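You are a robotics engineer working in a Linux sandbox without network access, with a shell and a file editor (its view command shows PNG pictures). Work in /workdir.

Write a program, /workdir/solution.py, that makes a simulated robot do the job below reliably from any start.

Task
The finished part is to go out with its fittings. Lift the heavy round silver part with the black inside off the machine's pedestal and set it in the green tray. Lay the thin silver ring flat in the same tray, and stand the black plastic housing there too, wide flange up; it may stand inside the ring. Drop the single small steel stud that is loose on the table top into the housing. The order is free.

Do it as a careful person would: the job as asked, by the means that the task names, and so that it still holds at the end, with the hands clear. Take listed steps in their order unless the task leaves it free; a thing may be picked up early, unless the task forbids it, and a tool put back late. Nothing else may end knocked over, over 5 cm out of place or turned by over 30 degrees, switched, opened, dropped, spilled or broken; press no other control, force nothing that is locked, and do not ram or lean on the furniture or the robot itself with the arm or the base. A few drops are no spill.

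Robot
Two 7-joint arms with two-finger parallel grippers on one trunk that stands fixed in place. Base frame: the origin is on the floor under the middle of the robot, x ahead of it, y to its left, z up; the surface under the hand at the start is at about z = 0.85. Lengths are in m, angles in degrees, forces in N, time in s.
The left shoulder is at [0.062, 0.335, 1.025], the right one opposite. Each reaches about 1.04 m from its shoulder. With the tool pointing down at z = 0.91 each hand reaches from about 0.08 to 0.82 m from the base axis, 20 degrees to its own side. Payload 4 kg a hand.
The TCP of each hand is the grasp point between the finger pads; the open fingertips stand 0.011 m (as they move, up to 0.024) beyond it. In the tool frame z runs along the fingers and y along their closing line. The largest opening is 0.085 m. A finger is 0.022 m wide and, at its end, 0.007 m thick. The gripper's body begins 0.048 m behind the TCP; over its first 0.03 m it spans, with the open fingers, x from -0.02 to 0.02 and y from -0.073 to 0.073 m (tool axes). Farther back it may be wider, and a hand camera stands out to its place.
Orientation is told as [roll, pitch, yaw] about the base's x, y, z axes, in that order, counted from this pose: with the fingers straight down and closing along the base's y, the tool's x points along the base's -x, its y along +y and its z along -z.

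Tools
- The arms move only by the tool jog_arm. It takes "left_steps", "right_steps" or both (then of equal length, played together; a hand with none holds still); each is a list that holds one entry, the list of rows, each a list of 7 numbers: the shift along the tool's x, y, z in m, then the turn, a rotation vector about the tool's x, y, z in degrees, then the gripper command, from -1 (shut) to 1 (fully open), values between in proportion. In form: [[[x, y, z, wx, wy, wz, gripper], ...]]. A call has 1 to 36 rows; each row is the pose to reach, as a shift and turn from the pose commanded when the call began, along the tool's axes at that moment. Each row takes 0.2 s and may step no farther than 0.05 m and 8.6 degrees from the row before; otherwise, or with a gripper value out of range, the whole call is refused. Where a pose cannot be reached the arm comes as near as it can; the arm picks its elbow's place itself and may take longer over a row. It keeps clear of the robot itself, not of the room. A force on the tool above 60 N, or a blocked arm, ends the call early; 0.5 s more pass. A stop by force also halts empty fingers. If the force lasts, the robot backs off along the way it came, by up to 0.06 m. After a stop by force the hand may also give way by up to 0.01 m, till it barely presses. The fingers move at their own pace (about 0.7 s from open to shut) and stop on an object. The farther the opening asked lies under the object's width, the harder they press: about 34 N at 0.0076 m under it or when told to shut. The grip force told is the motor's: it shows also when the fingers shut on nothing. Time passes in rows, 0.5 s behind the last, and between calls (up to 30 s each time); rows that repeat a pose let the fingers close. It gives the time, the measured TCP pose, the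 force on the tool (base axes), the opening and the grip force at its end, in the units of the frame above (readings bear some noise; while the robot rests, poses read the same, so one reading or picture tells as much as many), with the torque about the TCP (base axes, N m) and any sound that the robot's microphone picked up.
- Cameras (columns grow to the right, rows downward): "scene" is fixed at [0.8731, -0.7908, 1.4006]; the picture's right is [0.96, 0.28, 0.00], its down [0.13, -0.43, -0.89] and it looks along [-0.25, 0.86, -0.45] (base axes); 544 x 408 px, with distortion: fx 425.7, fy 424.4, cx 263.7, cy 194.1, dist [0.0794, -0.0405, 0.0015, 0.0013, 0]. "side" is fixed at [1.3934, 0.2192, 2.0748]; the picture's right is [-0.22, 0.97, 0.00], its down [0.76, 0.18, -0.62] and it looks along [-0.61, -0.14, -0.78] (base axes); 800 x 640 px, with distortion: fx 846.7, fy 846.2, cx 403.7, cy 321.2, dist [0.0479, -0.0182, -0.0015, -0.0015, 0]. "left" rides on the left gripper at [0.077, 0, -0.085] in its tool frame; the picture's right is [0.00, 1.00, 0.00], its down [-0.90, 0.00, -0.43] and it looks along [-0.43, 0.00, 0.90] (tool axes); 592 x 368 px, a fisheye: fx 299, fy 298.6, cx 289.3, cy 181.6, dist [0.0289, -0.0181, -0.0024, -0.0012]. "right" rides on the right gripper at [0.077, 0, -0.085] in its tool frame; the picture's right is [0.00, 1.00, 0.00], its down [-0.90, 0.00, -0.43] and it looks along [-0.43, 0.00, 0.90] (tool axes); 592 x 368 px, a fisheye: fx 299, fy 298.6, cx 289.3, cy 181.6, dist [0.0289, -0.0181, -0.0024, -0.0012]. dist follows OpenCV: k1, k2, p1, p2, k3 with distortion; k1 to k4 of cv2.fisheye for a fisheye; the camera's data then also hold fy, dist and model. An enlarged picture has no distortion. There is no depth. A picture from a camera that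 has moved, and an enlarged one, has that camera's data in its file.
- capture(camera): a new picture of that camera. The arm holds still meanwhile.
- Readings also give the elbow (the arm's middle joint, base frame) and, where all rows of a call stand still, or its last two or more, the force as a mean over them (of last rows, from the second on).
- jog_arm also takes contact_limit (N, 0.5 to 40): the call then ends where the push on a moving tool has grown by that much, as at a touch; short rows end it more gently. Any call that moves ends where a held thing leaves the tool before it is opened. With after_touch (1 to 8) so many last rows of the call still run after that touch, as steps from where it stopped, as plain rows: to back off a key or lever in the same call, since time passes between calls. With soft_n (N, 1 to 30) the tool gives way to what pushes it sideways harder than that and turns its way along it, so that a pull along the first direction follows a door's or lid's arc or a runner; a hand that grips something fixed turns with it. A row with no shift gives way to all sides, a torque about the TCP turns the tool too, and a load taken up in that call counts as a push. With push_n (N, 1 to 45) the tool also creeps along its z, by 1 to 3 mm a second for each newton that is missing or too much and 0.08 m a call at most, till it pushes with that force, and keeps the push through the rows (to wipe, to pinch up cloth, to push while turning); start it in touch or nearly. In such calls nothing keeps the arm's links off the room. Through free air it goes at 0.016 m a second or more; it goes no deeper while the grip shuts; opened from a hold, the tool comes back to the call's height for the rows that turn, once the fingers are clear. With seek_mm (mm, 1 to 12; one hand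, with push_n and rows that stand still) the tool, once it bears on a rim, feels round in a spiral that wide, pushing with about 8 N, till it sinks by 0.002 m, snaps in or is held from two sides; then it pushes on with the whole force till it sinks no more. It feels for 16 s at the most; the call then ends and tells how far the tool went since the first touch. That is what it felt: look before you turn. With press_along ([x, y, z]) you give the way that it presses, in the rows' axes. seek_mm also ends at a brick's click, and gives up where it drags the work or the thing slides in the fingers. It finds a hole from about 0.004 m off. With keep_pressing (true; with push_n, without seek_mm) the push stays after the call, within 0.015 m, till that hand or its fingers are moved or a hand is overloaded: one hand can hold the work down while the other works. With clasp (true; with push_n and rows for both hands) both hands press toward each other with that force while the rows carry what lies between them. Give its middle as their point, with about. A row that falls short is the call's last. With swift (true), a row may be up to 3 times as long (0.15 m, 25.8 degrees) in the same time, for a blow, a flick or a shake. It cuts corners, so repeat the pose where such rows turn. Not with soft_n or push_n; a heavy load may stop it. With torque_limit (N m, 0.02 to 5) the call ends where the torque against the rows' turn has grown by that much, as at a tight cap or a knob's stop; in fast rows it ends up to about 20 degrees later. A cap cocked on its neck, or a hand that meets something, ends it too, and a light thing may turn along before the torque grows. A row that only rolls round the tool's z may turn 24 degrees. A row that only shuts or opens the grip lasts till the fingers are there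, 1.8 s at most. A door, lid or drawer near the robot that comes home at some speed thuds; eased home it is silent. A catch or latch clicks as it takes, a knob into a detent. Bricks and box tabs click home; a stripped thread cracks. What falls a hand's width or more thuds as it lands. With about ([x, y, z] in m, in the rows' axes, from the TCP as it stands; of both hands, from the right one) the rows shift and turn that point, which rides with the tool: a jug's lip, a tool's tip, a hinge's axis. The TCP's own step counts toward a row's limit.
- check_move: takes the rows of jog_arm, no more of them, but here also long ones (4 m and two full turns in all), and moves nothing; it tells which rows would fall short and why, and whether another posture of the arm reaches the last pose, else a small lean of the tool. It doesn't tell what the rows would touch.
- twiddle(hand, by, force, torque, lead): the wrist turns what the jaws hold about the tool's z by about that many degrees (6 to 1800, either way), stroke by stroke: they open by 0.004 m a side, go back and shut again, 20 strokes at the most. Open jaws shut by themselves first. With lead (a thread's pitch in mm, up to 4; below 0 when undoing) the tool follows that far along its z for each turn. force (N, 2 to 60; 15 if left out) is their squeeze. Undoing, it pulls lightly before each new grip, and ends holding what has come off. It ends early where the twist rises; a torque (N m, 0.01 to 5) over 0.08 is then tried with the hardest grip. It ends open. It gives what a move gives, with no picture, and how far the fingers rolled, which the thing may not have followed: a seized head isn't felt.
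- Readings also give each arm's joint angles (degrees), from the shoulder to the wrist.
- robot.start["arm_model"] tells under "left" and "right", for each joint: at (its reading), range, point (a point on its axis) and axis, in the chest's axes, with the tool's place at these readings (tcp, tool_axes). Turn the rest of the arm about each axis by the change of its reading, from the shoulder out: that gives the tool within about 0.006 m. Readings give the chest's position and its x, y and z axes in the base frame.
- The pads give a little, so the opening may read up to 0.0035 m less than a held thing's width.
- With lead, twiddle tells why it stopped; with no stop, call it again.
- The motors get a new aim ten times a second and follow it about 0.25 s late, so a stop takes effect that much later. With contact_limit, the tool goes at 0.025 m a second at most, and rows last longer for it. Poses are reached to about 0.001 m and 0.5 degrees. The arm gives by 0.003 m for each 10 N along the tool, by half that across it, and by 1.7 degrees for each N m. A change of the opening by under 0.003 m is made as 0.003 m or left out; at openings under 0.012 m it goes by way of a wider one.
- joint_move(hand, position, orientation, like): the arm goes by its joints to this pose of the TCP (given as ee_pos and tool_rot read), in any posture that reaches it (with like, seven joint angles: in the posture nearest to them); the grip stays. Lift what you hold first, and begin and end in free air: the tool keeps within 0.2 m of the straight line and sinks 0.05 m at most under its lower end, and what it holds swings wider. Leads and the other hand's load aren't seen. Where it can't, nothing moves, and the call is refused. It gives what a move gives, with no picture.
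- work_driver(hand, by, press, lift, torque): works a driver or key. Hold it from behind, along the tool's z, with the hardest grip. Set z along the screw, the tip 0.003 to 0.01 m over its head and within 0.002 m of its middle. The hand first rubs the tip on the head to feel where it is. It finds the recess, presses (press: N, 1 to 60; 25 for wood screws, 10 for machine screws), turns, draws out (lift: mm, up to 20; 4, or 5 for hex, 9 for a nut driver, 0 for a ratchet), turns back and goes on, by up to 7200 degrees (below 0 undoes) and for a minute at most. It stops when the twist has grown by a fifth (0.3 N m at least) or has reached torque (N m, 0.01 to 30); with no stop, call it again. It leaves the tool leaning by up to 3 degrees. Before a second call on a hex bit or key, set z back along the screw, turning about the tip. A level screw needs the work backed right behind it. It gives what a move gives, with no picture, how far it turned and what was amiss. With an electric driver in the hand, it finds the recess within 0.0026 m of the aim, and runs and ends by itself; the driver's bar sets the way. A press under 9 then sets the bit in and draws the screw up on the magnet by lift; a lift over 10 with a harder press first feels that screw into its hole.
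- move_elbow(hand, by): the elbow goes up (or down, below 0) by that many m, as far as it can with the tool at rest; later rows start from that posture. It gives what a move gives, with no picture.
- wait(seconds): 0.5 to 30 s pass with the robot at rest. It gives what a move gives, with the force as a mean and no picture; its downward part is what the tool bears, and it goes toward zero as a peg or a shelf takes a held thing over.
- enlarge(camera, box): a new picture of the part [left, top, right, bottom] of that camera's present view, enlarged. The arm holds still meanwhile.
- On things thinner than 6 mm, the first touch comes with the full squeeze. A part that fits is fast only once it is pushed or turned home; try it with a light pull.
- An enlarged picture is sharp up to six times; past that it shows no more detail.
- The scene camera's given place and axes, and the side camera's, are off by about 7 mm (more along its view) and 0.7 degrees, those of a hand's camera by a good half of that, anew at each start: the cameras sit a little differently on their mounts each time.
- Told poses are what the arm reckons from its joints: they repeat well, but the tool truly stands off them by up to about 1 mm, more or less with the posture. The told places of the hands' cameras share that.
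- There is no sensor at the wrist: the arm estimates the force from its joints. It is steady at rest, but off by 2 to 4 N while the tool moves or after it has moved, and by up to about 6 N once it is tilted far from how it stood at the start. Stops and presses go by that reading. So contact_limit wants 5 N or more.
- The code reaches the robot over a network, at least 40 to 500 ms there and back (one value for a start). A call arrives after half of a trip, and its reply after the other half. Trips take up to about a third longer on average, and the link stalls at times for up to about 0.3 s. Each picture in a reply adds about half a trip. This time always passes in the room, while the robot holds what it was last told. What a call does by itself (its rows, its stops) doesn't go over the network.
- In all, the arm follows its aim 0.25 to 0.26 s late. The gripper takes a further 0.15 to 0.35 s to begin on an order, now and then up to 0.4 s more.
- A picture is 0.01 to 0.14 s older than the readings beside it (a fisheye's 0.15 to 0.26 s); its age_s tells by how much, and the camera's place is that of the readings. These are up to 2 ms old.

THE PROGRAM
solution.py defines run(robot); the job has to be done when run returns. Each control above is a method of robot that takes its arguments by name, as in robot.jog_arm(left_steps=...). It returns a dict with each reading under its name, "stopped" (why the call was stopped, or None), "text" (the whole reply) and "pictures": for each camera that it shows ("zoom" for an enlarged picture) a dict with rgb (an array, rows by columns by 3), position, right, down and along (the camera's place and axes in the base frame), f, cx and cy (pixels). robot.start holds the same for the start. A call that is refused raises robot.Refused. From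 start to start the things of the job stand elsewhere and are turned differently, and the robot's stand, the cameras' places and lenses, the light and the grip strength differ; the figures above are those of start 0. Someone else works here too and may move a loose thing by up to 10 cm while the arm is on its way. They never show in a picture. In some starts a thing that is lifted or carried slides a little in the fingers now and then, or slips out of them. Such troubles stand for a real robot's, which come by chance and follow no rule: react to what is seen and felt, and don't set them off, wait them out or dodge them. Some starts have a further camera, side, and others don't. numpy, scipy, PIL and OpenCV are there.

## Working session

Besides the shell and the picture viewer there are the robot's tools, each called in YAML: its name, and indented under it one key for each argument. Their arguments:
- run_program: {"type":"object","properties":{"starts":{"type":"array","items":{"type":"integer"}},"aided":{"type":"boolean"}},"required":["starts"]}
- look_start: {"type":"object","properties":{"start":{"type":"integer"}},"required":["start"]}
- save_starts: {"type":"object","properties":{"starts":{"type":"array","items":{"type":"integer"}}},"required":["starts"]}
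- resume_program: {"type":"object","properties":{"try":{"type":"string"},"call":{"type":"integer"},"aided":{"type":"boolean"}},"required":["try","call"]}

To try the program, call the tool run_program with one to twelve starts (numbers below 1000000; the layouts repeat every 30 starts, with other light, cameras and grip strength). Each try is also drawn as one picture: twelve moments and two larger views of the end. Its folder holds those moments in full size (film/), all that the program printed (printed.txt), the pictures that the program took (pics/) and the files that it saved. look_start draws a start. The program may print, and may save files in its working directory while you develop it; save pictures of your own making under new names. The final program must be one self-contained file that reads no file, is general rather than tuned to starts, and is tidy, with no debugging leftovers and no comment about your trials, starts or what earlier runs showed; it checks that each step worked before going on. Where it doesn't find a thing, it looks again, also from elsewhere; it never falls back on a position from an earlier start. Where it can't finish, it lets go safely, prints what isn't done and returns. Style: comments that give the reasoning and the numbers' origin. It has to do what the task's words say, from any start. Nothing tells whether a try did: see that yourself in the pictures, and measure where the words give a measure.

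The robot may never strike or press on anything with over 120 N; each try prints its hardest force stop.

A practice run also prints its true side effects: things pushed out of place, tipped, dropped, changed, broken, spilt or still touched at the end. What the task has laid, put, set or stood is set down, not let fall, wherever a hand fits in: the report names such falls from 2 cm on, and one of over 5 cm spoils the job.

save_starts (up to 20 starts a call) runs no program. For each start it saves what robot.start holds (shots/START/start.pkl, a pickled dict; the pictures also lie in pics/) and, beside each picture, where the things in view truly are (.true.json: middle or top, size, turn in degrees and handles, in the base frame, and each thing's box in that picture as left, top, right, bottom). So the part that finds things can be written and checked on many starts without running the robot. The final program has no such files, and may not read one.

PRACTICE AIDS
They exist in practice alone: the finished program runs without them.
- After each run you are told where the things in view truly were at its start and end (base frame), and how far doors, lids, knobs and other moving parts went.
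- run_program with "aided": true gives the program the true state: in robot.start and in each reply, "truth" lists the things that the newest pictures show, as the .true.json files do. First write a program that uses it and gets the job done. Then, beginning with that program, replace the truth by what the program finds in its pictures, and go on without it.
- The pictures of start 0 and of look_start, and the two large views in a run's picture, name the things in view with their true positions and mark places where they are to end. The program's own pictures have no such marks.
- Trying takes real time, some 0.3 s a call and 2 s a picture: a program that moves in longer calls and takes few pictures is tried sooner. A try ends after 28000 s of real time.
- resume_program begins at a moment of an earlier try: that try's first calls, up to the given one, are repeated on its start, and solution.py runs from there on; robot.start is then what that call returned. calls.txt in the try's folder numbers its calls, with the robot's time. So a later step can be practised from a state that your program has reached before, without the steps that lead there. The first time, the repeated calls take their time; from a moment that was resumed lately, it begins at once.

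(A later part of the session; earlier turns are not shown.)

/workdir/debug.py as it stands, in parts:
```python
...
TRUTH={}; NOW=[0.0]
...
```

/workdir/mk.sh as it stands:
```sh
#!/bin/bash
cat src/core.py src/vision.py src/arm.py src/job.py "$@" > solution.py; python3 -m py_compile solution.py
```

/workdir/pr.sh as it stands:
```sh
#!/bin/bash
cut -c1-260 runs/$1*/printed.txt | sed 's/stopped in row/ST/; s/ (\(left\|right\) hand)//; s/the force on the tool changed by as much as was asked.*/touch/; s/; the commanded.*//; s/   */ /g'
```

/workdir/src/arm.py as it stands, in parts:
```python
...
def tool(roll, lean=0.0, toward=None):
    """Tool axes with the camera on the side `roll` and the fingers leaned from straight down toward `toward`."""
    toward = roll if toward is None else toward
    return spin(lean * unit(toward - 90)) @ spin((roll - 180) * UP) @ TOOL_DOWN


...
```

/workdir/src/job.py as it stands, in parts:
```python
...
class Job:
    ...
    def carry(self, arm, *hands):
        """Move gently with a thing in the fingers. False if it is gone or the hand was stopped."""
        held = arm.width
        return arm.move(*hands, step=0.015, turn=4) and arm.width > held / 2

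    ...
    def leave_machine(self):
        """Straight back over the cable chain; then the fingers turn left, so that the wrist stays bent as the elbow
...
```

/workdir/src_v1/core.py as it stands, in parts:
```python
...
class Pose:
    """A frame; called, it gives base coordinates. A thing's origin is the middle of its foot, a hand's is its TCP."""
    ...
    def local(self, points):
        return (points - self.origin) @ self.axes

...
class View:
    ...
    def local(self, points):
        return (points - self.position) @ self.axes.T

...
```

run_program:
  starts: [10,2,28,0]
  aided: true

```text
start 10: the program ran to its end; ended at 186 s after 92 calls; force stops 0; side effects: none; picture: runs/029_start10/film.png
truly, at the start (base frame, m): round part middle [0.98, -0.085, 0.992], turned -90.0 degrees; outfeed tray top [0.359, 0.05, 0.854], turned -90.0 degrees; bezel ring middle [0.627, -0.115, 0.865], turned -6.0 degrees; plastic housing middle [0.387, 0.376, 0.9], turned 178.0 degrees; spare stud middle [0.543, -0.351, 0.86], turned -24.0 degrees; outfeed tray middle [0.359, 0.05, 0.862], turned -90.0 degrees
truly, at the end (base frame, m): round part middle [0.355, -0.038, 0.884], turned 14.0 degrees; outfeed tray top [0.359, 0.05, 0.854], turned -90.0 degrees; bezel ring middle [0.627, -0.115, 0.865], turned -6.0 degrees; plastic housing middle [0.387, 0.376, 0.9], turned 178.0 degrees; spare stud middle [0.543, -0.351, 0.86], turned -24.0 degrees; outfeed tray middle [0.359, 0.05, 0.862], turned -90.0 degrees
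truly, parts that move: first chain link turns from -4 (shut) to 46 (open) degrees: 1.5 at the start, 1.5 to 2.7 on the way, 2.7 at the end; second chain link turns from -4 (shut) to 46 (open) degrees: -1.7 at the start, -4 to -1.7 on the way, -4 at the end; third chain link turns from -4 (shut) to 46 (open) degrees: 44.4 at the start, 44.4 to 45.5 on the way, 45.5 at the end; twelfth chain link turns from -4 (shut) to 46 (open) degrees: -0 at the start, -0 to -0 on the way, -0 at the end; eighth chain link turns from -4 (shut) to 46 (open) degrees: 0 at the start, 0 to 0 on the way, 0 at the end; last chain link turns from -4 (shut) to 46 (open) degrees: -0 at the start, -0 to -0 on the way, -0 at the end; seventh chain link turns from -4 (shut) to 46 (open) degrees: -0 at the start, -0 to -0 on the way, -0 at the end; fourth chain link turns from -4 (shut) to 46 (open) degrees: 45.6 at the start, 45.6 to 45.6 on the way, 45.6 at the end
.1103  1.0194] [-0.1, 52.2, 179.8] w0.062 g35.8 F[-0.4, 0.1, -11.6]   [42, 74, 96, 48, -90, 53, 9]
 105.0   #55 r [ 0.9143 -0.1108  1.0188] [0.4, 54.8, -179.7] w0.062 g37.0 F[-0.2, 0.5, -10.0]   [44, 75, 96, 54, -92, 50, 14]
 106.1   #56 r [ 0.9096 -0.1135  1.0179] [0.7, 57.2, -179.4] w0.062 g36.1 F[-2.2, -1.9, -12.3]   [47, 76, 96, 59, -96, 47, 19]
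 107.3   #57 r [ 0.9049 -0.1153  1.021 ] [1.0, 59.7, -179.1] w0.062 g36.7 F[-0.8, 0.4, -14.2]   [49, 76, 95, 63, -99, 44, 23]
 109.2   #58 r [ 0.8996 -0.118   1.0332] [0.6, 62.7, -179.4] w0.062 g36.4 F[-1.5, -0.9, -13.9]   [51, 75, 95, 67, -103, 41, 28]
 110.8   #59 r [ 0.8999 -0.1183  1.0451] [1.0, 62.9, -179.1] w0.062 g36.4 F[-2.3, -1.5, -14.8]   [50, 74, 95, 66, -101, 42, 27]
 112.2   #60 r [ 0.8995 -0.1177  1.0567] [0.9, 62.9, -179.2] w0.062 g36.6 F[-1.7, -0.8, -15.7]   [50, 73, 96, 66, -100, 42, 26]
 113.6   #61 r [ 0.8994 -0.1184  1.0688] [0.8, 62.8, -179.2] w0.062 g36.5 F[-0.6, -1.8, -14.7]   [50, 73, 98, 64, -100, 44, 24]
 120.7   #62 r [ 0.6197 -0.1179  1.0684] [-0.2, 46.6, -145.1] w0.062 g36.6 F[-1.8, 0.1, -12.7]   [67, 46, 98, 105, -92, 75, 83]
 122.6   #63 r [ 0.6196 -0.118   1.0686] [-0.2, 46.6, -145.1] w0.062 g36.6 F[-0.6, 0.7, -13.0]   [66, 32, 81, 105, -82, 56, 82]
 130.9   #64 r [ 0.4016 -0.0694  0.9459] [-2.0, 42.5, -86.3] w0.062 g35.8 F[0.0, -0.8, -14.8]   [51, 34, 62, 118, -70, 83, 140]
 132.9   #65 r [ 0.3616 -0.0603  0.946 ] [0.0, 46.8, -74.9] w0.062 g36.6 F[-1.2, 1.1, -15.2]   [48, 34, 57, 120, -68, 86, 150]
 136.5 in hand round part: [ 0.362  -0.0535  0.896 ] t1.5 y115.6 0.9241 [ 0.0014  0.0009 -0.0006] | true [0.357,-0.054,0.924] t1 y14.0
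 139.4   #71 r [ 0.3596 -0.0449  0.9465] [0.0, 46.8, -74.8] w0.062 g36.5 F[-0.7, 1.0, -12.5]   [50, 33, 56, 120, -70, 85, 148]
 141.0   #72 r [ 0.3597 -0.0453  0.9462] [-0.1, 46.8, -74.9] w0.062 g36.3 F[-0.6, 1.2, -12.6]   [50, 33, 56, 120, -70, 85, 148]
 144.1   #73 r [ 0.36   -0.0446  0.9059] [-1.1, 46.6, -75.8] w0.062 g36.4 F[-0.9, 2.9, -7.8]   [48, 40, 55, 121, -74, 85, 154]
 159.2 #77 jm r [ 0.36 -0.04  1.17] [ 90.  30.  88.  67. -32. 108. -14.] -> [ 44.  15.   1.  66.  -0.  99. -44.]  [ 0.1 -0.   0.4]
 160.7 sighting round part: [ 0.3604 -0.037   0.8607] t1.4 y115.5 0.775 | true [0.355,-0.038,0.884] t0 y14.0
 172.9 measured round part: [ 0.3586 -0.0373  0.8567] t0.7 y-124.5 0.9583 | true [0.355,-0.038,0.884] t0 y14.0
 186.1 #92 jm r [ 0.33 -0.36  1.17] [ 72. -23.  68.  90.   1.  97. 175.] -> [ 77. -28.  66.  90.   6.  97. 169.]  [ 0.1 -0.1 -0.1]

start 2: the program ran to its end; ended at 177 s after 104 calls; force stops 0; side effects: none; picture: runs/029_start2/film.png
truly, at the start (base frame, m): round part middle [0.93, -0.085, 0.992], turned -90.0 degrees; outfeed tray top [0.421, 0.05, 0.854], turned -90.0 degrees; bezel ring middle [0.645, -0.162, 0.865], turned -83.0 degrees; plastic housing middle [0.307, 0.354, 0.9], turned 88.0 degrees; spare stud middle [0.294, -0.398, 0.86], turned -142.0 degrees; outfeed tray middle [0.421, 0.05, 0.862], turned -90.0 degrees
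truly, at the end (base frame, m): round part middle [0.418, -0.039, 0.884], turned 0.0 degrees; outfeed tray top [0.421, 0.05, 0.854], turned -90.0 degrees; bezel ring middle [0.645, -0.162, 0.865], turned -83.0 degrees; plastic housing middle [0.307, 0.354, 0.9], turned 88.0 degrees; spare stud middle [0.294, -0.398, 0.86], turned -142.0 degrees
truly, parts that move: third chain link turns from -4 (shut) to 46 (open) degrees: 44.4 at the start, 44.4 to 45.4 on the way, 45.4 at the end; fourth chain link turns from -4 (shut) to 46 (open) degrees: 45.6 at the start, 45.6 to 45.6 on the way, 45.6 at the end; second chain link turns from -4 (shut) to 46 (open) degrees: -1.7 at the start, -4 to -1.7 on the way, -4 at the end; fifth chain link turns from -4 (shut) to 46 (open) degrees: 45.6 at the start, 45.6 to 45.6 on the way, 45.6 at the end; first chain link turns from -4 (shut) to 46 (open) degrees: 1.5 at the start, 1.5 to 2.7 on the way, 2.7 at the end; sixth chain link turns from -4 (shut) to 46 (open) degrees: 44.5 at the start, 44.5 to 44.7 on the way, 44.7 at the end; seventh chain link turns from -4 (shut) to 46 (open) degrees: -0 at the start, -0 to -0 on the way, -0 at the end; eighth chain link turns from -4 (shut) to 46 (open) degrees: 0 at the start, 0 to 0 on the way, 0 at the end
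#44 r [ 0.4715 -0.0752  0.9508] [-0.9, 42.6, -104.9] w0.0103 g0.0 F[1.5, -1.6, -0.9] stopped in row 27 (right hand): the held thing left the tool; the commanded pose is now th  [52, 34, 64, 118, -80, 75, 128]
  79.4   #45 r [ 0.4715 -0.0751  0.9509] [-1.0, 42.6, -104.9] w0.0 g32.6 F[1.6, -1.4, -1.4]   [52, 34, 64, 118, -80, 75, 128]
  81.3   #46 r [ 0.4718 -0.0754  1.0113] [-0.9, 42.5, -104.9] w0.0 g32.4 F[0.2, -0.9, -3.7]   [57, 27, 69, 113, -72, 76, 117]
  89.4 #48 jm r [ 0.47 -0.07  1.17] [ 64.  35.  76.  53. -38. 112.  -7.] -> [ 32.  25.   0.  51.  -0. 104. -32.]  [0.2 0.2 0.4]
  90.6 sighting round part: [ 0.4788 -0.0684  0.8277] t6.2 y174.8 0.6417 | true [0.485,-0.072,0.904] t5 y-17.0
 100.8 measured round part: [ 0.486  -0.0701  0.84  ] t9.0 y-124.3 0.375 | true [0.485,-0.072,0.904] t5 y-17.0
 106.5 sighting round part: [ 0.5079 -0.0813  0.852 ] t19.6 y148.0 0.525 | true [0.485,-0.072,0.904] t5 y-17.0
 114.9 measured round part: [ 0.4838 -0.0699  0.876 ] t6.5 y25.1 0.8583 | true [0.485,-0.072,0.904] t5 y-17.0
 124.1 unmoved round part: [ 0.4842 -0.0705  0.876 ] t6.5 y0.0 0.82 0.0008 | true [0.485,-0.072,0.904] t5 y-17.0
 127.8   #76 r [ 0.4852 -0.0782  0.9239] [-8.9, 49.3, -113.3] w0.0692 g0.0 F[-0.5, -1.3, 1.1] stopped in row 14 (right hand): the force on the tool changed by as much as was asked; the  [-20, 34, -32, 117, -64, 34, 121]
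 129.5   #77 r [ 0.4868 -0.0795  0.925 ] [-8.4, 49.2, -113.1] w0.0619 g43.5 F[3.6, -1.9, 2.8]   [-20, 34, -32, 117, -64, 34, 121]
 132.2   #78 r [ 0.4214 -0.0618  0.9457] [-0.6, 46.9, -90.5] w0.0619 g43.4 F[1.7, -1.8, -15.1]   [-17, 29, -32, 118, -52, 41, 121]
 135.0 in hand round part: [ 0.4214 -0.0576  0.8967] t1.3 y42.6 0.9359 [ 0.0008 -0.0009  0.0006] | true [0.419,-0.056,0.924] t0 y0.0
 136.9   #84 r [ 0.4202 -0.0438  0.9448] [-0.7, 46.9, -90.5] w0.0619 g43.1 F[0.3, -2.4, -16.3]   [-15, 29, -33, 117, -53, 39, 120]
 138.2   #85 r [ 0.4204 -0.0441  0.945 ] [-0.6, 46.9, -90.5] w0.0619 g43.3 F[0.4, -2.7, -16.1]   [-15, 29, -33, 117, -53, 39, 120]
 141.1   #86 r [ 0.4201 -0.0442  0.9057] [-0.6, 47.1, -90.4] w0.0619 g43.6 F[1.7, -0.8, -4.5]   [-16, 35, -35, 119, -56, 32, 127]
 151.0 sighting round part: [ 0.4221 -0.0389  0.8609] t0.7 y101.9 0.8167 | true [0.418,-0.039,0.884] t0 y0.0
 161.1 measured round part: [ 0.4201 -0.0378  0.8562] t1.2 y41.7 0.8917 | true [0.418,-0.039,0.884] t0 y0.0
 176.4 #104 jm r [ 0.33 -0.36  1.17] [ 93. -43.  56.  90.  20. 102. 145.] -> [ 77. -28.  66.  90.   6.  97. 168.]  [ 0.1 -0.6  0.3]

start 28: the program ran to its end; ended at 206 s after 125 calls; force stops 0; side effects: round part tipped; round part was dropped, not set down; round part was let fall 12 cm into its place; picture: runs/029_start28/film.png
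truly, at the start (base frame, m): round part middle [0.98, -0.185, 0.992], turned -90.0 degrees; outfeed tray top [0.42, 0.001, 0.854], turned -90.0 degrees; bezel ring middle [0.561, -0.328, 0.865], turned -88.0 degrees; plastic housing middle [0.508, 0.303, 0.9], turned -9.0 degrees; spare stud middle [0.316, -0.294, 0.86], turned -6.0 degrees; outfeed tray middle [0.42, 0.001, 0.862], turned -90.0 degrees
truly, at the end (base frame, m): round part middle [0.738, -0.205, 0.924], turned -95.0 degrees; outfeed tray top [0.42, 0.001, 0.854], turned -90.0 degrees; bezel ring middle [0.561, -0.328, 0.865], turned -88.0 degrees; plastic housing middle [0.508, 0.303, 0.9], turned -9.0 degrees; spare stud middle [0.316, -0.294, 0.86], turned -6.0 degrees
truly, parts that move: third chain link turns from -4 (shut) to 46 (open) degrees: 44.4 at the start, 44.4 to 45.5 on the way, 45.5 at the end; fourth chain link turns from -4 (shut) to 46 (open) degrees: 45.6 at the start, 45.6 to 45.6 on the way, 45.6 at the end; second chain link turns from -4 (shut) to 46 (open) degrees: -1.7 at the start, -4 to -1.7 on the way, -4 at the end; fifth chain link turns from -4 (shut) to 46 (open) degrees: 45.6 at the start, 45.6 to 45.6 on the way, 45.6 at the end; first chain link turns from -4 (shut) to 46 (open) degrees: 1.5 at the start, 1.5 to 2.7 on the way, 2.7 at the end; sixth chain link turns from -4 (shut) to 46 (open) degrees: 44.5 at the start, 44.5 to 44.7 on the way, 44.6 at the end; seventh chain link turns from -4 (shut) to 46 (open) degrees: -0 at the start, -0 to -0 on the way, -0 at the end; eighth chain link turns from -4 (shut) to 46 (open) degrees: 0 at the start, 0 to 0 on the way, 0 at the end
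  96.2 sighting round part: [ 0.827  -0.2638  0.9613] t8.8 y164.0 0.4833 | true [0.738,-0.203,0.924] t43 y-94.0
  99.5 sighting round part: [ 0.909  -0.2151  0.9657] t4.8 y126.0 0.4206 | true [0.738,-0.203,0.924] t43 y-94.0
 106.9   #73 r [ 0.6207 -0.1494  1.0857] [-0.1, 46.9, -145.0] w0.0853 g0.0 F[0.4, 3.3, -1.4]   [64, 32, 85, 104, -81, 62, 84]
 114.1 #75 jm r [ 0.54 -0.15  1.16] [ 66.  41.  99.  66. -48. 101.  14.] -> [ 33.  19.  15.  63.  -0.  86. -20.]  [-0.2 -0.3  0.5]
 115.2 sighting round part: [ 0.5669 -0.3012  0.8615] t0.9 y161.8 0.35 | true [0.738,-0.203,0.924] t43 y-94.0
 120.3 sighting round part: [ 0.7469 -0.2217  0.8787] t17.6 y50.7 0.6083 | true [0.738,-0.203,0.924] t43 y-94.0
 129.8 measured round part: [ 0.7577 -0.2167  0.9052] t43.2 y-70.0 0.6083 | true [0.738,-0.203,0.924] t43 y-94.0
 138.9   #95 r [ 0.7276 -0.2094  0.9567] [81.7, 74.1, -95.5] w0.0692 g0.3 F[0.4, 5.4, -0.9] stopped in row 8 (right hand): the force on the tool changed by as much as was asked; the   [44, 60, 40, 121, -15, -72, -15]
 145.8 #98 jm r [ 0.66 -0.11  1.1 ] [ 60.  26.  49.  85.  -8.  39. -17.] -> [ 28.  21.  -1.  83.  27.  42. -44.]  [ 0.4 -0.5  0. ]
 147.8 #99 jm r [ 0.66 -0.11  1.1 ] [ 28.  21.  -1.  83.  27.  42. -44.] -> [ 46.  22.  26.  84.  10.  40. -30.]  [-0.2  0.3 -0.2]
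 150.3 sighting round part: [ 0.9013 -0.2056  0.9645] t3.5 y4.5 0.4746 | true [0.738,-0.205,0.924] t43 y-95.0
 153.4 sighting round part: [ 0.8252 -0.2645  0.9612] t6.0 y162.5 0.4167 | true [0.738,-0.205,0.924] t43 y-95.0
 157.4 sighting round part: [ 0.8975 -0.208   0.9736] t9.5 y79.3 0.486 | true [0.738,-0.205,0.924] t43 y-95.0
 167.5   #110 r [ 0.6202 -0.1497  1.0896] [-0.1, 47.2, -145.2] w0.0853 g0.0 F[-1.4, 3.2, -1.0]   [-43, 33, -78, 101, 46, 28, -17]
 174.2 #112 jm r [ 0.54 -0.15  1.16] [ -8.  28. -61.  62.  34.  92. -43.] -> [ 32.  19.  14.  64.   0.  86. -20.]  [ 0.4 -0.2 -0. ]
 175.3 sighting round part: [0.6885 0.0293 0.8773] t6.6 y85.9 0.4135 | true [0.738,-0.205,0.924] t43 y-95.0
 180.3 sighting round part: [ 0.8128 -0.2949  0.8451] t10.7 y90.3 0.4327 | true [0.738,-0.205,0.924] t43 y-95.0
 185.8 sighting round part: [ 0.3538 -0.0143  0.9361] t27.5 y159.9 0.2833 | true [0.738,-0.205,0.924] t43 y-95.0
 190.8 sighting round part: [0.6294 0.1127 0.857 ] t12.7 y174.8 0.4945 | true [0.738,-0.205,0.924] t43 y-95.0
the round part was not found
 206.2 #125 jm r [ 0.33 -0.36  1.17] [ -81.   46. -124.   88.   24.  103.  141.] -> [ 77. -28.  66.  90.   6.  97. 168.]  [ 0.3 -0.1  0.4]

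start 0: the program ran to its end; ended at 117 s after 71 calls; force stops 0; side effects: none; picture: runs/029_start0/film.png
truly, at the start (base frame, m): round part middle [0.93, -0.135, 0.992], turned -90.0 degrees; outfeed tray top [0.415, 0.0, 0.854], turned -90.0 degrees; bezel ring middle [0.635, -0.253, 0.865], turned 176.0 degrees; plastic housing middle [0.488, 0.345, 0.9], turned -15.0 degrees; spare stud middle [0.395, -0.335, 0.86], turned -17.0 degrees; outfeed tray middle [0.415, 0.0, 0.862], turned -90.0 degrees
truly, at the end (base frame, m): round part middle [0.413, -0.091, 0.884], turned 2.0 degrees; outfeed tray top [0.415, 0.0, 0.854], turned -90.0 degrees; bezel ring middle [0.635, -0.253, 0.865], turned 176.0 degrees; plastic housing middle [0.488, 0.345, 0.9], turned -15.0 degrees; spare stud middle [0.395, -0.335, 0.86], turned -17.0 degrees
truly, parts that move: third chain link turns from -4 (shut) to 46 (open) degrees: 44.4 at the start, 44.4 to 45.4 on the way, 45.4 at the end; fourth chain link turns from -4 (shut) to 46 (open) degrees: 45.6 at the start, 45.6 to 45.6 on the way, 45.6 at the end; second chain link turns from -4 (shut) to 46 (open) degrees: -1.7 at the start, -4 to -1.7 on the way, -4 at the end; fifth chain link turns from -4 (shut) to 46 (open) degrees: 45.6 at the start, 45.6 to 45.6 on the way, 45.6 at the end; first chain link turns from -4 (shut) to 46 (open) degrees: 1.5 at the start, 1.5 to 2.7 on the way, 2.7 at the end; sixth chain link turns from -4 (shut) to 46 (open) degrees: 44.5 at the start, 44.5 to 44.7 on the way, 44.7 at the end; seventh chain link turns from -4 (shut) to 46 (open) degrees: -0 at the start, -0 to -0 on the way, -0 at the end; eighth chain link turns from -4 (shut) to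 46 (open) degrees: 0 at the start, 0 to 0 on the way, 0 at the end
2 (right hand): the force on the tool changed by as much as was asked; the  [36, 74, 99, 40, -92, 61, 7]
  47.1   #34 r [ 0.9237 -0.1361  1.0137] [0.0, 47.1, 179.8] w0.0619 g33.8 F[-1.7, 1.8, 3.6]   [36, 74, 99, 40, -91, 61, 7]
  48.3   #35 r [ 0.924  -0.1361  1.0138] [0.0, 46.4, -179.8] w0.0619 g33.3 F[-3.0, 0.9, -7.2]   [35, 74, 98, 39, -91, 62, 6]
  49.8   #36 r [ 0.9015 -0.1466  1.019 ] [-0.7, 46.6, 179.9] w0.0619 g34.3 F[-0.9, 3.2, -9.5]   [39, 72, 97, 49, -92, 61, 14]
  51.4   #37 r [ 0.8782 -0.1554  1.02  ] [0.7, 46.2, -179.2] w0.0619 g33.1 F[-2.2, 3.0, -12.5]   [43, 72, 98, 57, -93, 62, 19]
  53.0   #38 r [ 0.8729 -0.1567  1.032 ] [0.4, 49.6, -179.4] w0.0619 g33.1 F[-0.8, -0.1, -11.1]   [45, 71, 98, 62, -94, 59, 23]
  53.9   #39 r [ 0.8727 -0.1576  1.044 ] [0.3, 49.5, -179.5] w0.0619 g33.3 F[-1.6, 0.6, -11.7]   [45, 71, 100, 61, -95, 61, 22]
  54.9   #40 r [ 0.8732 -0.1578  1.0556] [0.5, 49.5, -179.4] w0.0619 g33.5 F[-0.5, 0.4, -12.9]   [44, 70, 100, 60, -94, 62, 21]
  56.6   #41 r [ 0.8735 -0.1583  1.0666] [0.4, 49.6, -179.4] w0.0619 g34.0 F[-4.5, 1.3, -12.8]   [44, 69, 100, 58, -93, 62, 20]
  63.0   #42 r [ 0.6193 -0.159   1.0671] [0.1, 46.7, -145.0] w0.0619 g34.1 F[1.0, 0.2, -11.7]   [62, 49, 102, 107, -94, 84, 88]
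  64.7   #43 r [ 0.6201 -0.1589  1.0662] [0.0, 46.8, -145.0] w0.0619 g32.9 F[-0.7, -1.1, -10.9]   [61, 32, 83, 107, -84, 61, 88]
  72.2   #44 r [ 0.4154 -0.1122  0.9479] [-0.3, 46.9, -88.9] w0.0619 g33.4 F[1.3, -0.6, -12.0]   [42, 36, 63, 120, -72, 89, 148]
  74.5 in hand round part: [ 0.4156 -0.1041  0.8982] t3.6 y103.4 0.9231 [ 0.0009 -0.0015  0.0019] | true [0.413,-0.107,0.926] t5 y2.0
  75.9   #50 r [ 0.4135 -0.0953  0.9457] [-0.3, 46.9, -88.9] w0.0619 g33.4 F[1.5, -0.5, -10.6]   [44, 36, 62, 121, -74, 87, 147]
  77.0   #51 r [ 0.4134 -0.0955  0.9456] [-0.3, 46.9, -88.9] w0.0619 g33.5 F[1.7, -0.3, -10.6]   [44, 36, 62, 121, -74, 87, 147]
  79.8   #52 r [ 0.4141 -0.0955  0.9057] [0.1, 47.1, -88.7] w0.0619 g33.7 F[1.6, 0.2, -4.8]   [41, 41, 58, 123, -78, 86, 154]
  93.1 #56 jm r [ 0.41 -0.09  1.17] [ 78.  31.  86.  66. -33. 109.  -4.] -> [ 35.  17.   1.  64.  -0. 100. -34.]  [ 0.3 -0.4  0. ]
  94.2 sighting round part: [ 0.4164 -0.09    0.8591] t0.9 y163.5 0.7667 | true [0.413,-0.091,0.884] t0 y2.0
 103.2 measured round part: [ 0.4152 -0.0889  0.8566] t1.3 y103.5 0.95 | true [0.413,-0.091,0.884] t0 y2.0
 116.9 #71 jm r [ 0.33 -0.36  1.17] [ 92. -42.  56.  90.  19. 102. 146.] -> [ 77. -28.  66.  90.   6.  97. 168.]  [ 0.2 -0.2  0.4]
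```

```bash
cd /workdir; ./pr.sh 029_start28 | head -42; echo; ./pr.sh 029_start2/ | head -5;  cut -c1-230 runs/029_start2/printed.txt | sed 's/stopped in row/ST/; s/   */ /g' | head -26; echo; cut -c1-230 runs/029_start10/printed.txt | sed 's/stopped in row/ST/; s/   */ /g' | head -24
```

```text
 3.8 #2 jm l [0.33 0.36 1.17] [ 72. -23. 68. 90. 1. 97. 175.] -> [ 77. -28. 66. 90. 6. 97. 168.] [ 0.2 -0.3 -0.2]
 20.9 calibrated green tray: [0.4208 0.0008 0.85 ] t0.0 y90.0 [-0.0008 -0.0002 0.0013 0.2179 -0.1584 -0.2518] 1.0 | true [0.420,0.001,0.862] t0 y-90.0
 22.1 #16 jm l [0.33 0.36 1.17] [ 77. -28. 66. 90. 6. 97. 168.] -> [ 78. -29. 65. 90. 7. 97. 166.] [ 0.4 0. -0.1]
 26.7 #18 jm r [ 0.66 -0.11 1.1 ] [ 50. 23. 32. 84. 5. 40. -27.] -> [ 28. 22. -0. 83. 27. 43. -44.] [0.8 0.1 0. ]
 28.6 #19 jm r [ 0.66 -0.11 1.1 ] [ 28. 22. -0. 83. 27. 43. -44.] -> [ 46. 22. 25. 84. 10. 40. -31.] [ 0.3 0.4 -0.2]
 31.3 sighting round part: [ 0.9765 -0.1854 0.9659] t1.5 y72.4 0.8167 | true [0.980,-0.185,0.992] t0 y-90.0
 34.6 measured round part: [ 0.9792 -0.1872 0.9633] t0.7 y-107.7 0.7917 | true [0.980,-0.185,0.992] t0 y-90.0
 39.7 #28 r [ 0.9075 -0.1866 1.0892] [-0.1, 47.0, -180.0] w0.0853 g0.0 F[-0.4, 4.4, -0.3] [33, 68, 101, 41, -92, 68, 12]
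 47.6 #33 r [ 0.9633 -0.2501 1.0128] [0.0, 51.9, 168.1] w0.0304 g0.0 F[-1.2, 2.7, 0.2] ST 13: touch
 49.4 #34 r [ 0.963 -0.25 1.0145] [-0.3, 51.5, 167.9] w0.0209 g41.4 F[-1.5, 2.5, 1.6] [28, 77, 103, 36, -91, 57, -2]
 52.6 #35 r [ 0.9161 -0.268 1.0151] [-1.5, 52.5, 166.9] w0.0188 g41.4 F[2.1, 5.9, 1.3] [36, 76, 101, 58, -96, 56, 14]
 59.3 sighting round part: [ 0.9393 -0.2008 0.9686] t5.9 y68.8 0.8083 | true [0.939,-0.202,0.995] t6 y-93.0
 62.5 measured round part: [ 0.9412 -0.2023 0.9663] t6.6 y-51.2 0.7083 | true [0.939,-0.202,0.995] t6 y-93.0
 64.4 #46 r [ 0.8644 -0.2043 1.0901] [0.1, 47.1, 179.9] w0.0848 g0.0 F[-1.0, 1.9, -0.4] [40, 67, 104, 57, -95, 70, 22]
 72.6 #51 r [ 0.9308 -0.2042 1.0148] [-5.2, 52.8, 175.9] w0.0696 g0.1 F[0.5, 3.2, 1.0] ST 12: touch
 74.4 #52 r [ 0.9302 -0.2055 1.0158] [-5.2, 52.9, 175.7] w0.0616 g42.0 F[-0.6, 1.2, 2.4] [36, 75, 98, 55, -105, 57, 24]
 75.8 #53 r [ 0.9311 -0.202 1.0192] [-0.7, 52.6, 179.7] w0.0616 g41.4 F[-0.9, 4.1, -13.0] [36, 75, 99, 54, -103, 57, 23]
 77.1 #54 r [ 0.9179 -0.2098 1.0202] [0.4, 52.6, -179.6] w0.0616 g41.2 F[0.0, 3.5, -14.1] [38, 75, 99, 58, -103, 57, 27]
 77.9 #55 r [ 0.9132 -0.2115 1.0221] [1.0, 55.3, -179.1] w0.0616 g41.8 F[0.0, 4.1, -14.3] [40, 76, 100, 63, -107, 56, 31]
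 78.7 #56 r [ 0.9082 -0.2135 1.0295] [0.5, 58.2, -179.5] w0.0616 g41.1 F[-0.8, 3.4, -14.1] [42, 76, 100, 68, -111, 54, 35]
 80.6 #57 r [ 0.9083 -0.2142 1.0416] [0.4, 58.3, -179.6] w0.0616 g42.2 F[-1.0, 3.8, -14.6] [41, 75, 100, 67, -110, 54, 35]
 81.8 #58 r [ 0.9086 -0.2142 1.0533] [0.3, 58.4, -179.6] w0.0616 g41.2 F[-0.7, 3.2, -15.3] [41, 74, 100, 66, -108, 54, 34]
 83.0 #59 r [ 0.9082 -0.2139 1.0651] [0.3, 58.3, -179.6] w0.0616 g41.5 F[-1.4, 3.3, -15.5] [41, 73, 100, 65, -107, 55, 33]
 86.6 #60 r [ 0.7307 -0.214 1.0693] [0.1, 46.2, -175.0] w0.0 g15.9 F[-1.0, 3.0, -0.9] ST 14: the held thing left the tool
 88.7 #61 r [ 0.7308 -0.2138 1.065 ] [0.1, 46.2, -175.0] w0.0 g33.5 F[-1.1, 2.6, -1.0] [56, 63, 107, 92, -96, 73, 50]
 90.5 #62 r [ 0.7306 -0.2146 1.125 ] [0.1, 46.1, -175.0] w0.0 g33.4 F[-1.1, 3.5, -1.9] [55, 59, 110, 84, -91, 76, 44]
 93.2 sighting round part: [ 0.8602 -0.1081 0.9659] t12.1 y153.7 0.4786 | true [0.738,-0.203,0.924] t43 y-94.0
 96.2 sighting round part: [ 0.827 -0.2638 0.9613] t8.8 y164.0 0.4833 | true [0.738,-0.203,0.924] t43 y-94.0
 99.5 sighting round part: [ 0.909 -0.2151 0.9657] t4.8 y126.0 0.4206 | true [0.738,-0.203,0.924] t43 y-94.0
 106.9 #73 r [ 0.6207 -0.1494 1.0857] [-0.1, 46.9, -145.0] w0.0853 g0.0 F[0.4, 3.3, -1.4] [64, 32, 85, 104, -81, 62, 84]
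 114.1 #75 jm r [ 0.54 -0.15 1.16] [ 66. 41. 99. 66. -48. 101. 14.] -> [ 33. 19. 15. 63. -0. 86. -20.] [-0.2 -0.3 0.5]
 115.2 sighting round part: [ 0.5669 -0.3012 0.8615] t0.9 y161.8 0.35 | true [0.738,-0.203,0.924] t43 y-94.0
 120.3 sighting round part: [ 0.7469 -0.2217 0.8787] t17.6 y50.7 0.6083 | true [0.738,-0.203,0.924] t43 y-94.0
 129.8 measured round part: [ 0.7577 -0.2167 0.9052] t43.2 y-70.0 0.6083 | true [0.738,-0.203,0.924] t43 y-94.0
 138.9 #95 r [ 0.7276 -0.2094 0.9567] [81.7, 74.1, -95.5] w0.0692 g0.3 F[0.4, 5.4, -0.9] ST 8: touch
 145.8 #98 jm r [ 0.66 -0.11 1.1 ] [ 60. 26. 49. 85. -8. 39. -17.] -> [ 28. 21. -1. 83. 27. 42. -44.] [ 0.4 -0.5 0. ]
 147.8 #99 jm r [ 0.66 -0.11 1.1 ] [ 28. 21. -1. 83. 27. 42. -44.] -> [ 46. 22. 26. 84. 10. 40. -30.] [-0.2 0.3 -0.2]
 150.3 sighting round part: [ 0.9013 -0.2056 0.9645] t3.5 y4.5 0.4746 | true [0.738,-0.205,0.924] t43 y-95.0
 153.4 sighting round part: [ 0.8252 -0.2645 0.9612] t6.0 y162.5 0.4167 | true [0.738,-0.205,0.924] t43 y-95.0
 157.4 sighting round part: [ 0.8975 -0.208 0.9736] t9.5 y79.3 0.486 | true [0.738,-0.205,0.924] t43 y-95.0
 167.5 #110 r [ 0.6202 -0.1497 1.0896] [-0.1, 47.2, -145.2] w0.0853 g0.0 F[-1.4, 3.2, -1.0] [-43, 33, -78, 101, 46, 28, -17]
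 174.2 #112 jm r [ 0.54 -0.15 1.16] [ -8. 28. -61. 62. 34. 92. -43.] -> [ 32. 19. 14. 64. 0. 86. -20.] [ 0.4 -0.2 -0. ]

 4.0 #2 jm l [0.33 0.36 1.17] [ 74. -25. 68. 90. 3. 97. 174.] -> [ 77. -28. 66. 90. 6. 97. 169.] [0.2 0.1 0.1]
 23.6 calibrated green tray: [0.4204 0.0506 0.85 ] t0.0 y90.1 [-0.0034 0.0035 -0.0054 -0.3845 0.2065 -0.1553] 0.9828 | true [0.421,0.050,0.862] t0 y-90.0
 25.0 #16 jm l [0.33 0.36 1.17] [ 77. -28. 66. 90. 6. 97. 169.] -> [ 79. -30. 65. 90. 8. 97. 166.] [-0.1 0. 0.1]
 30.0 #18 jm r [ 0.66 -0.11 1.1 ] [ 51. 23. 33. 84. 4. 40. -26.] -> [ 28. 22. -0. 83. 28. 43. -44.] [ 0.6 0.2 -0.7]
 32.1 #19 jm r [ 0.66 -0.11 1.1 ] [ 28. 22. -0. 83. 28. 43. -44.] -> [ 46. 22. 26. 84. 11. 39. -31.] [ 0.1 1. -0.5]
 34.8 sighting round part: [ 0.9282 -0.0857 0.9625] t1.0 y72.4 0.8583 | true [0.930,-0.085,0.992] t0 y-90.0
 38.2 measured round part: [ 0.9276 -0.0871 0.9627] t0.8 y12.3 0.85 | true [0.930,-0.085,0.992] t0 y-90.0
 43.5 #28 r [ 0.8586 -0.0865 1.0895] [0.0, 47.0, -179.8] w0.0851 g0.0 F[-0.9, -2.4, -1.5] [46, 67, 101, 47, -85, 67, 6]
 51.3 #33 r [ 0.9224 -0.0872 1.0121] [-0.3, 47.3, 179.7] w0.0692 g0.0 F[1.5, -0.6, -0.3] ST 12 (right hand): the force on the tool changed by as much as was asked; the [37, 74, 98, 34, -86, 60, -2]
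 53.2 #34 r [ 0.9214 -0.0869 1.0136] [0.3, 47.0, 180.0] w0.0612 g43.4 F[0.2, 1.0, -0.7] [36, 74, 98, 32, -86, 61, -3]
 54.5 #35 r [ 0.9216 -0.0869 1.0137] [0.2, 46.2, 180.0] w0.0612 g43.4 F[-1.1, -0.4, -9.4] [35, 74, 98, 30, -85, 62, -4]
 56.2 #36 r [ 0.8992 -0.0977 1.0189] [-0.5, 46.3, 179.6] w0.0612 g42.4 F[1.1, 2.1, -12.6] [41, 72, 96, 43, -86, 61, 5]
 57.9 #37 r [ 0.8761 -0.107 1.0199] [0.8, 45.9, -179.4] w0.0612 g41.8 F[1.6, -0.2, -14.3] [45, 72, 98, 52, -87, 62, 10]
 58.9 #38 r [ 0.8722 -0.1095 1.0212] [1.4, 48.6, -178.8] w0.0612 g41.8 F[-0.1, -0.1, -17.9] [47, 72, 97, 57, -89, 58, 15]
 60.8 #39 r [ 0.867 -0.1102 1.0345] [1.0, 51.7, -179.2] w0.0612 g41.8 F[0.1, -1.3, -17.1] [50, 72, 97, 62, -91, 55, 18]
 62.2 #40 r [ 0.8669 -0.1106 1.0474] [0.9, 51.7, -179.2] w0.0612 g42.2 F[0.7, -2.3, -16.9] [49, 71, 98, 61, -90, 56, 17]
 63.7 #41 r [ 0.8673 -0.111 1.0606] [0.9, 51.7, -179.2] w0.0612 g42.4 F[0.2, -0.1, -15.7] [49, 70, 98, 59, -89, 57, 16]
 70.0 #42 r [ 0.62 -0.1119 1.0611] [-0.2, 46.5, -145.5] w0.0612 g42.0 F[0.8, -0.6, -14.2] [68, 48, 99, 106, -94, 76, 82]
 71.8 #43 r [ 0.6202 -0.112 1.0609] [-0.2, 46.6, -145.0] w0.0612 g42.5 F[1.3, -0.4, -16.9] [66, 32, 79, 106, -83, 55, 83]
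 78.1 #44 r [ 0.4715 -0.0752 0.9508] [-0.9, 42.6, -104.9] w0.0103 g0.0 F[1.5, -1.6, -0.9] ST 27 (right hand): the held thing left the tool; the commanded pose is now th [52, 34, 64, 118, -80, 75, 128]
 79.4 #45 r [ 0.4715 -0.0751 0.9509] [-1.0, 42.6, -104.9] w0.0 g32.6 F[1.6, -1.4, -1.4] [52, 34, 64, 118, -80, 75, 128]
 81.3 #46 r [ 0.4718 -0.0754 1.0113] [-0.9, 42.5, -104.9] w0.0 g32.4 F[0.2, -0.9, -3.7] [57, 27, 69, 113, -72, 76, 117]
 89.4 #48 jm r [ 0.47 -0.07 1.17] [ 64. 35. 76. 53. -38. 112. -7.] -> [ 32. 25. 0. 51. -0. 104. -32.] [0.2 0.2 0.4]
 90.6 sighting round part: [ 0.4788 -0.0684 0.8277] t6.2 y174.8 0.6417 | true [0.485,-0.072,0.904] t5 y-17.0
 100.8 measured round part: [ 0.486 -0.0701 0.84 ] t9.0 y-124.3 0.375 | true [0.485,-0.072,0.904] t5 y-17.0
 106.5 sighting round part: [ 0.5079 -0.0813 0.852 ] t19.6 y148.0 0.525 | true [0.485,-0.072,0.904] t5 y-17.0

 14.4 #2 jm l [0.33 0.36 1.17] [ -81. 44. -123. 88. 23. 102. 143.] -> [ 77. -27. 66. 90. 5. 97. 169.] [0. 0. 0.1]
 34.3 calibrated green tray: [0.3597 0.0501 0.85 ] t0.0 y90.0 [ 0.0019 0.0024 -0.0052 0.9804 0.0383 -0.0243] 0.9833 | true [0.359,0.050,0.862] t0 y-90.0
 36.3 #16 jm l [0.33 0.36 1.17] [ 77. -27. 66. 90. 5. 97. 169.] -> [ 78. -29. 65. 90. 7. 97. 166.] [-0.1 0. 0.1]
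 42.3 #18 jm r [ 0.66 -0.11 1.1 ] [ 51. 23. 34. 84. 4. 39. -26.] -> [ 28. 22. -1. 83. 27. 43. -44.] [ 0.1 -0.5 0. ]
 44.6 #19 jm r [ 0.66 -0.11 1.1 ] [ 28. 22. -1. 83. 27. 43. -44.] -> [ 46. 22. 25. 84. 10. 40. -31.] [-0.2 -0.2 0.1]
 48.0 sighting round part: [ 0.9813 -0.086 0.9606] t0.9 y71.9 0.8083 | true [0.980,-0.085,0.992] t0 y-90.0
 53.1 measured round part: [ 0.9792 -0.0876 0.962 ] t0.4 y-107.9 0.8583 | true [0.980,-0.085,0.992] t0 y-90.0
 59.2 #28 r [ 0.9112 -0.0867 1.0892] [-0.1, 46.9, 179.8] w0.0853 g0.0 F[-1.8, 0.0, -0.6] [32, 66, 91, 21, -74, 66, -10]
 69.0 #33 r [ 0.9621 -0.1501 1.0133] [-0.1, 52.1, 167.9] w0.0296 g0.1 F[-0.8, 1.0, 1.1] ST 12 (right hand): the force on the tool changed by as much as was asked; the [30, 76, 96, 21, -72, 57, -23]
 71.1 #34 r [ 0.9618 -0.1503 1.0151] [-0.3, 51.7, 167.6] w0.02 g36.5 F[0.7, -0.2, 1.1] [29, 75, 96, 20, -72, 58, -23]
 74.7 #35 r [ 0.9152 -0.1688 1.0154] [-1.6, 52.4, 166.5] w0.0184 g36.8 F[1.5, 2.1, 0.3] [42, 73, 92, 49, -76, 50, -4]
 81.5 sighting round part: [ 0.9359 -0.1036 0.9679] t4.0 y70.1 0.8583 | true [0.938,-0.103,0.995] t6 y-92.0
 86.1 measured round part: [ 0.9383 -0.1037 0.9664] t5.8 y70.4 0.8667 | true [0.938,-0.103,0.995] t6 y-92.0
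 89.5 #46 r [ 0.8634 -0.1064 1.0896] [-0.1, 46.8, -180.0] w0.0853 g0.0 F[0.5, -0.9, 0.4] [44, 67, 101, 48, -86, 67, 8]
 98.9 #51 r [ 0.9294 -0.1055 1.0137] [-5.3, 51.7, 175.9] w0.0692 g0.0 F[0.1, 0.9, -0.7] ST 12 (right hand): the force on the tool changed by as much as was asked; the [39, 75, 96, 44, -92, 54, 7]
 100.8 #52 r [ 0.9287 -0.107 1.015 ] [-5.5, 51.7, 175.6] w0.062 g36.6 F[-0.7, -0.9, 1.4] [39, 74, 95, 45, -92, 54, 7]
 102.4 #53 r [ 0.9292 -0.104 1.0186] [-0.7, 52.2, 179.7] w0.062 g36.5 F[-3.2, -0.5, -7.9] [40, 75, 97, 43, -90, 54, 7]
 103.9 #54 r [ 0.9191 -0.1103 1.0194] [-0.1, 52.2, 179.8] w0.062 g35.8 F[-0.4, 0.1, -11.6] [42, 74, 96, 48, -90, 53, 9]
 105.0 #55 r [ 0.9143 -0.1108 1.0188] [0.4, 54.8, -179.7] w0.062 g37.0 F[-0.2, 0.5, -10.0] [44, 75, 96, 54, -92, 50, 14]
 106.1 #56 r [ 0.9096 -0.1135 1.0179] [0.7, 57.2, -179.4] w0.062 g36.1 F[-2.2, -1.9, -12.3] [47, 76, 96, 59, -96, 47, 19]
 107.3 #57 r [ 0.9049 -0.1153 1.021 ] [1.0, 59.7, -179.1] w0.062 g36.7 F[-0.8, 0.4, -14.2] [49, 76, 95, 63, -99, 44, 23]
 109.2 #58 r [ 0.8996 -0.118 1.0332] [0.6, 62.7, -179.4] w0.062 g36.4 F[-1.5, -0.9, -13.9] [51, 75, 95, 67, -103, 41, 28]
 110.8 #59 r [ 0.8999 -0.1183 1.0451] [1.0, 62.9, -179.1] w0.062 g36.4 F[-2.3, -1.5, -14.8] [50, 74, 95, 66, -101, 42, 27]
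 112.2 #60 r [ 0.8995 -0.1177 1.0567] [0.9, 62.9, -179.2] w0.062 g36.6 F[-1.7, -0.8, -15.7] [50, 73, 96, 66, -100, 42, 26]cut: 'runs/029_start2/*/printed.txt': No such file or directory
```

View /workdir/runs/029_start28/film.png

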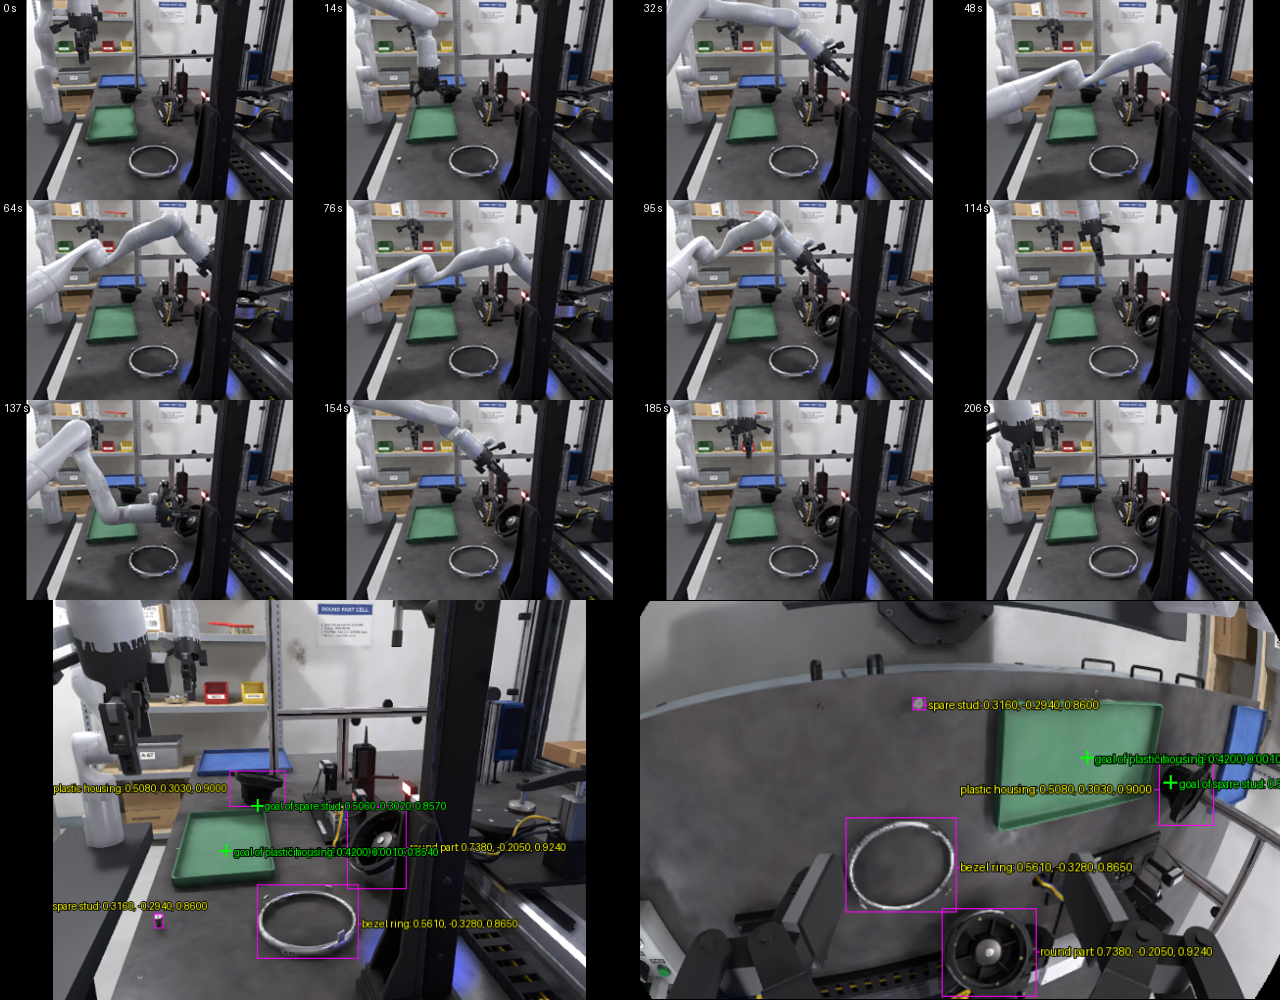

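```bash
cd /workdir && sed -n '56,62p' runs/029_start28/calls.txt; sed -n '40,46p' runs/029_start2/calls.txt; cat > x5.py <<'E'

def _run(robot):
    job=Job(robot); arm=job.right
    arm.opening=0
    def tr():
        r=robot.capture(camera='right'); t=TRUTH['round part']
        print('   rel',np.round((np.array(t['centre'])-arm.hand.origin)*1000),'tilt',t['tilt'],'local',np.round(arm.hand.local(np.array(t['centre']))*1000,1))
    tr()
    y,z=arm.aim.origin[1:]
    ok=job.leave_machine(); tr()
    if not ok: return
    for p,way in (([0.62,y,0.945],35),([0.45,-0.2,0.945],90),([0.62,y,0.945],35),([0.45,-0.2,0.945],90),([0.62,y,0.945],35),([0.45,-0.2,0.945],90)):
        ok=job.carry(arm,Pose(p,tool(way,47))); tr()
        if not ok: return
E
./mk.sh debug.py x5.py
```

```text
56 78.7 s jog_arm
57 80.6 s jog_arm
58 81.8 s jog_arm
59 83.0 s jog_arm
60 86.6 s jog_arm
61 88.7 s jog_arm
62 90.5 s jog_arm
40 62.2 s jog_arm
41 63.7 s jog_arm
42 70.0 s jog_arm
43 71.8 s move_elbow
44 78.1 s jog_arm
45 79.4 s jog_arm
46 81.3 s jog_arm
```

resume_program:
  try: "029_start28"
  call: 59
  aided: true

```text
start 28: the program ran to its end; ended at 87 s after 3 calls; force stops 0; side effects: round part tipped; round part was dropped, not set down; round part was let fall 11 cm into its place; picture: runs/030_start28/film.png
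truly, at the start (base frame, m): round part middle [0.98, -0.185, 0.992], turned -90.0 degrees; outfeed tray top [0.42, 0.001, 0.854], turned -90.0 degrees; bezel ring middle [0.561, -0.328, 0.865], turned -88.0 degrees; plastic housing middle [0.508, 0.303, 0.9], turned -9.0 degrees; spare stud middle [0.316, -0.294, 0.86], turned -6.0 degrees; outfeed tray middle [0.42, 0.001, 0.862], turned -90.0 degrees
truly, at the end (base frame, m): round part middle [0.747, -0.206, 0.927], turned -92.0 degrees; outfeed tray top [0.42, 0.001, 0.854], turned -90.0 degrees; bezel ring middle [0.561, -0.328, 0.865], turned -88.0 degrees; plastic housing middle [0.508, 0.303, 0.9], turned -9.0 degrees; spare stud middle [0.316, -0.294, 0.86], turned -6.0 degrees; first chain link middle [0.824, -0.115, 0.933], turned to 2.7 degrees (shut -4.0, open 46.0); second chain link middle [0.824, -0.085, 0.933], turned to -4.0 degrees (shut -4.0, open 46.0); third chain link middle [0.824, -0.06, 0.923], turned to 45.5 degrees (shut -4.0, open 46.0); eighth chain link middle [0.824, -0.145, 0.861], turned to 0.0 degrees (shut -4.0, open 46.0); last chain link middle [0.824, -0.295, 0.861], turned to -0.0 degrees (shut -4.0, open 46.0); seventh chain link middle [0.824, -0.115, 0.861], turned to -0.0 degrees (shut -4.0, open 46.0); fourth chain link middle [0.824, -0.049, 0.897], turned to 45.6 degrees (shut -4.0, open 46.0); swing clamp middle [0.952, -0.344, 1.079], turned to 0.0 degrees (shut 0.0, open 90.0); sixth chain link middle [0.824, -0.085, 0.861], turned to 44.6 degrees (shut -4.0, open 46.0); slide carriage middle [0.959, -0.236, 0.937], slid to 0.0001 (shut 0.0, open 0.308); fifth chain link middle [0.824, -0.059, 0.872], turned to 45.6 degrees (shut -4.0, open 46.0)
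truly, parts that move: third chain link turns from -4 (shut) to 46 (open) degrees: 44.4 at the start, 44.4 to 45.5 on the way, 45.5 at the end; fourth chain link turns from -4 (shut) to 46 (open) degrees: 45.6 at the start, 45.6 to 45.6 on the way, 45.6 at the end; second chain link turns from -4 (shut) to 46 (open) degrees: -1.7 at the start, -4 to -1.7 on the way, -4 at the end; fifth chain link turns from -4 (shut) to 46 (open) degrees: 45.6 at the start, 45.6 to 45.6 on the way, 45.6 at the end; first chain link turns from -4 (shut) to 46 (open) degrees: 1.5 at the start, 1.5 to 2.7 on the way, 2.7 at the end; sixth chain link turns from -4 (shut) to 46 (open) degrees: 44.5 at the start, 44.5 to 44.7 on the way, 44.6 at the end; seventh chain link turns from -4 (shut) to 46 (open) degrees: -0 at the start, -0 to -0 on the way, -0 at the end; eighth chain link turns from -4 (shut) to 46 (open) degrees: 0 at the start, 0 to 0 on the way, 0 at the end
   rel [ 11.   3. -20.] tilt 11 local [-11.4  -3.   19.8]
  86.6   #2 r [ 0.7319 -0.2141  1.0683] [0.2, 46.4, -175.2] w0.0248 g2.3 F[-0.5, 3.4, -0.7] stopped in row 14 (right hand): the held thing left the tool; the commanded pose is now th  [56, 63, 107, 92, -96, 72, 49]
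   rel [  15.    8. -141.] tilt 48 local [-91.5  -7.2 108.8]
```

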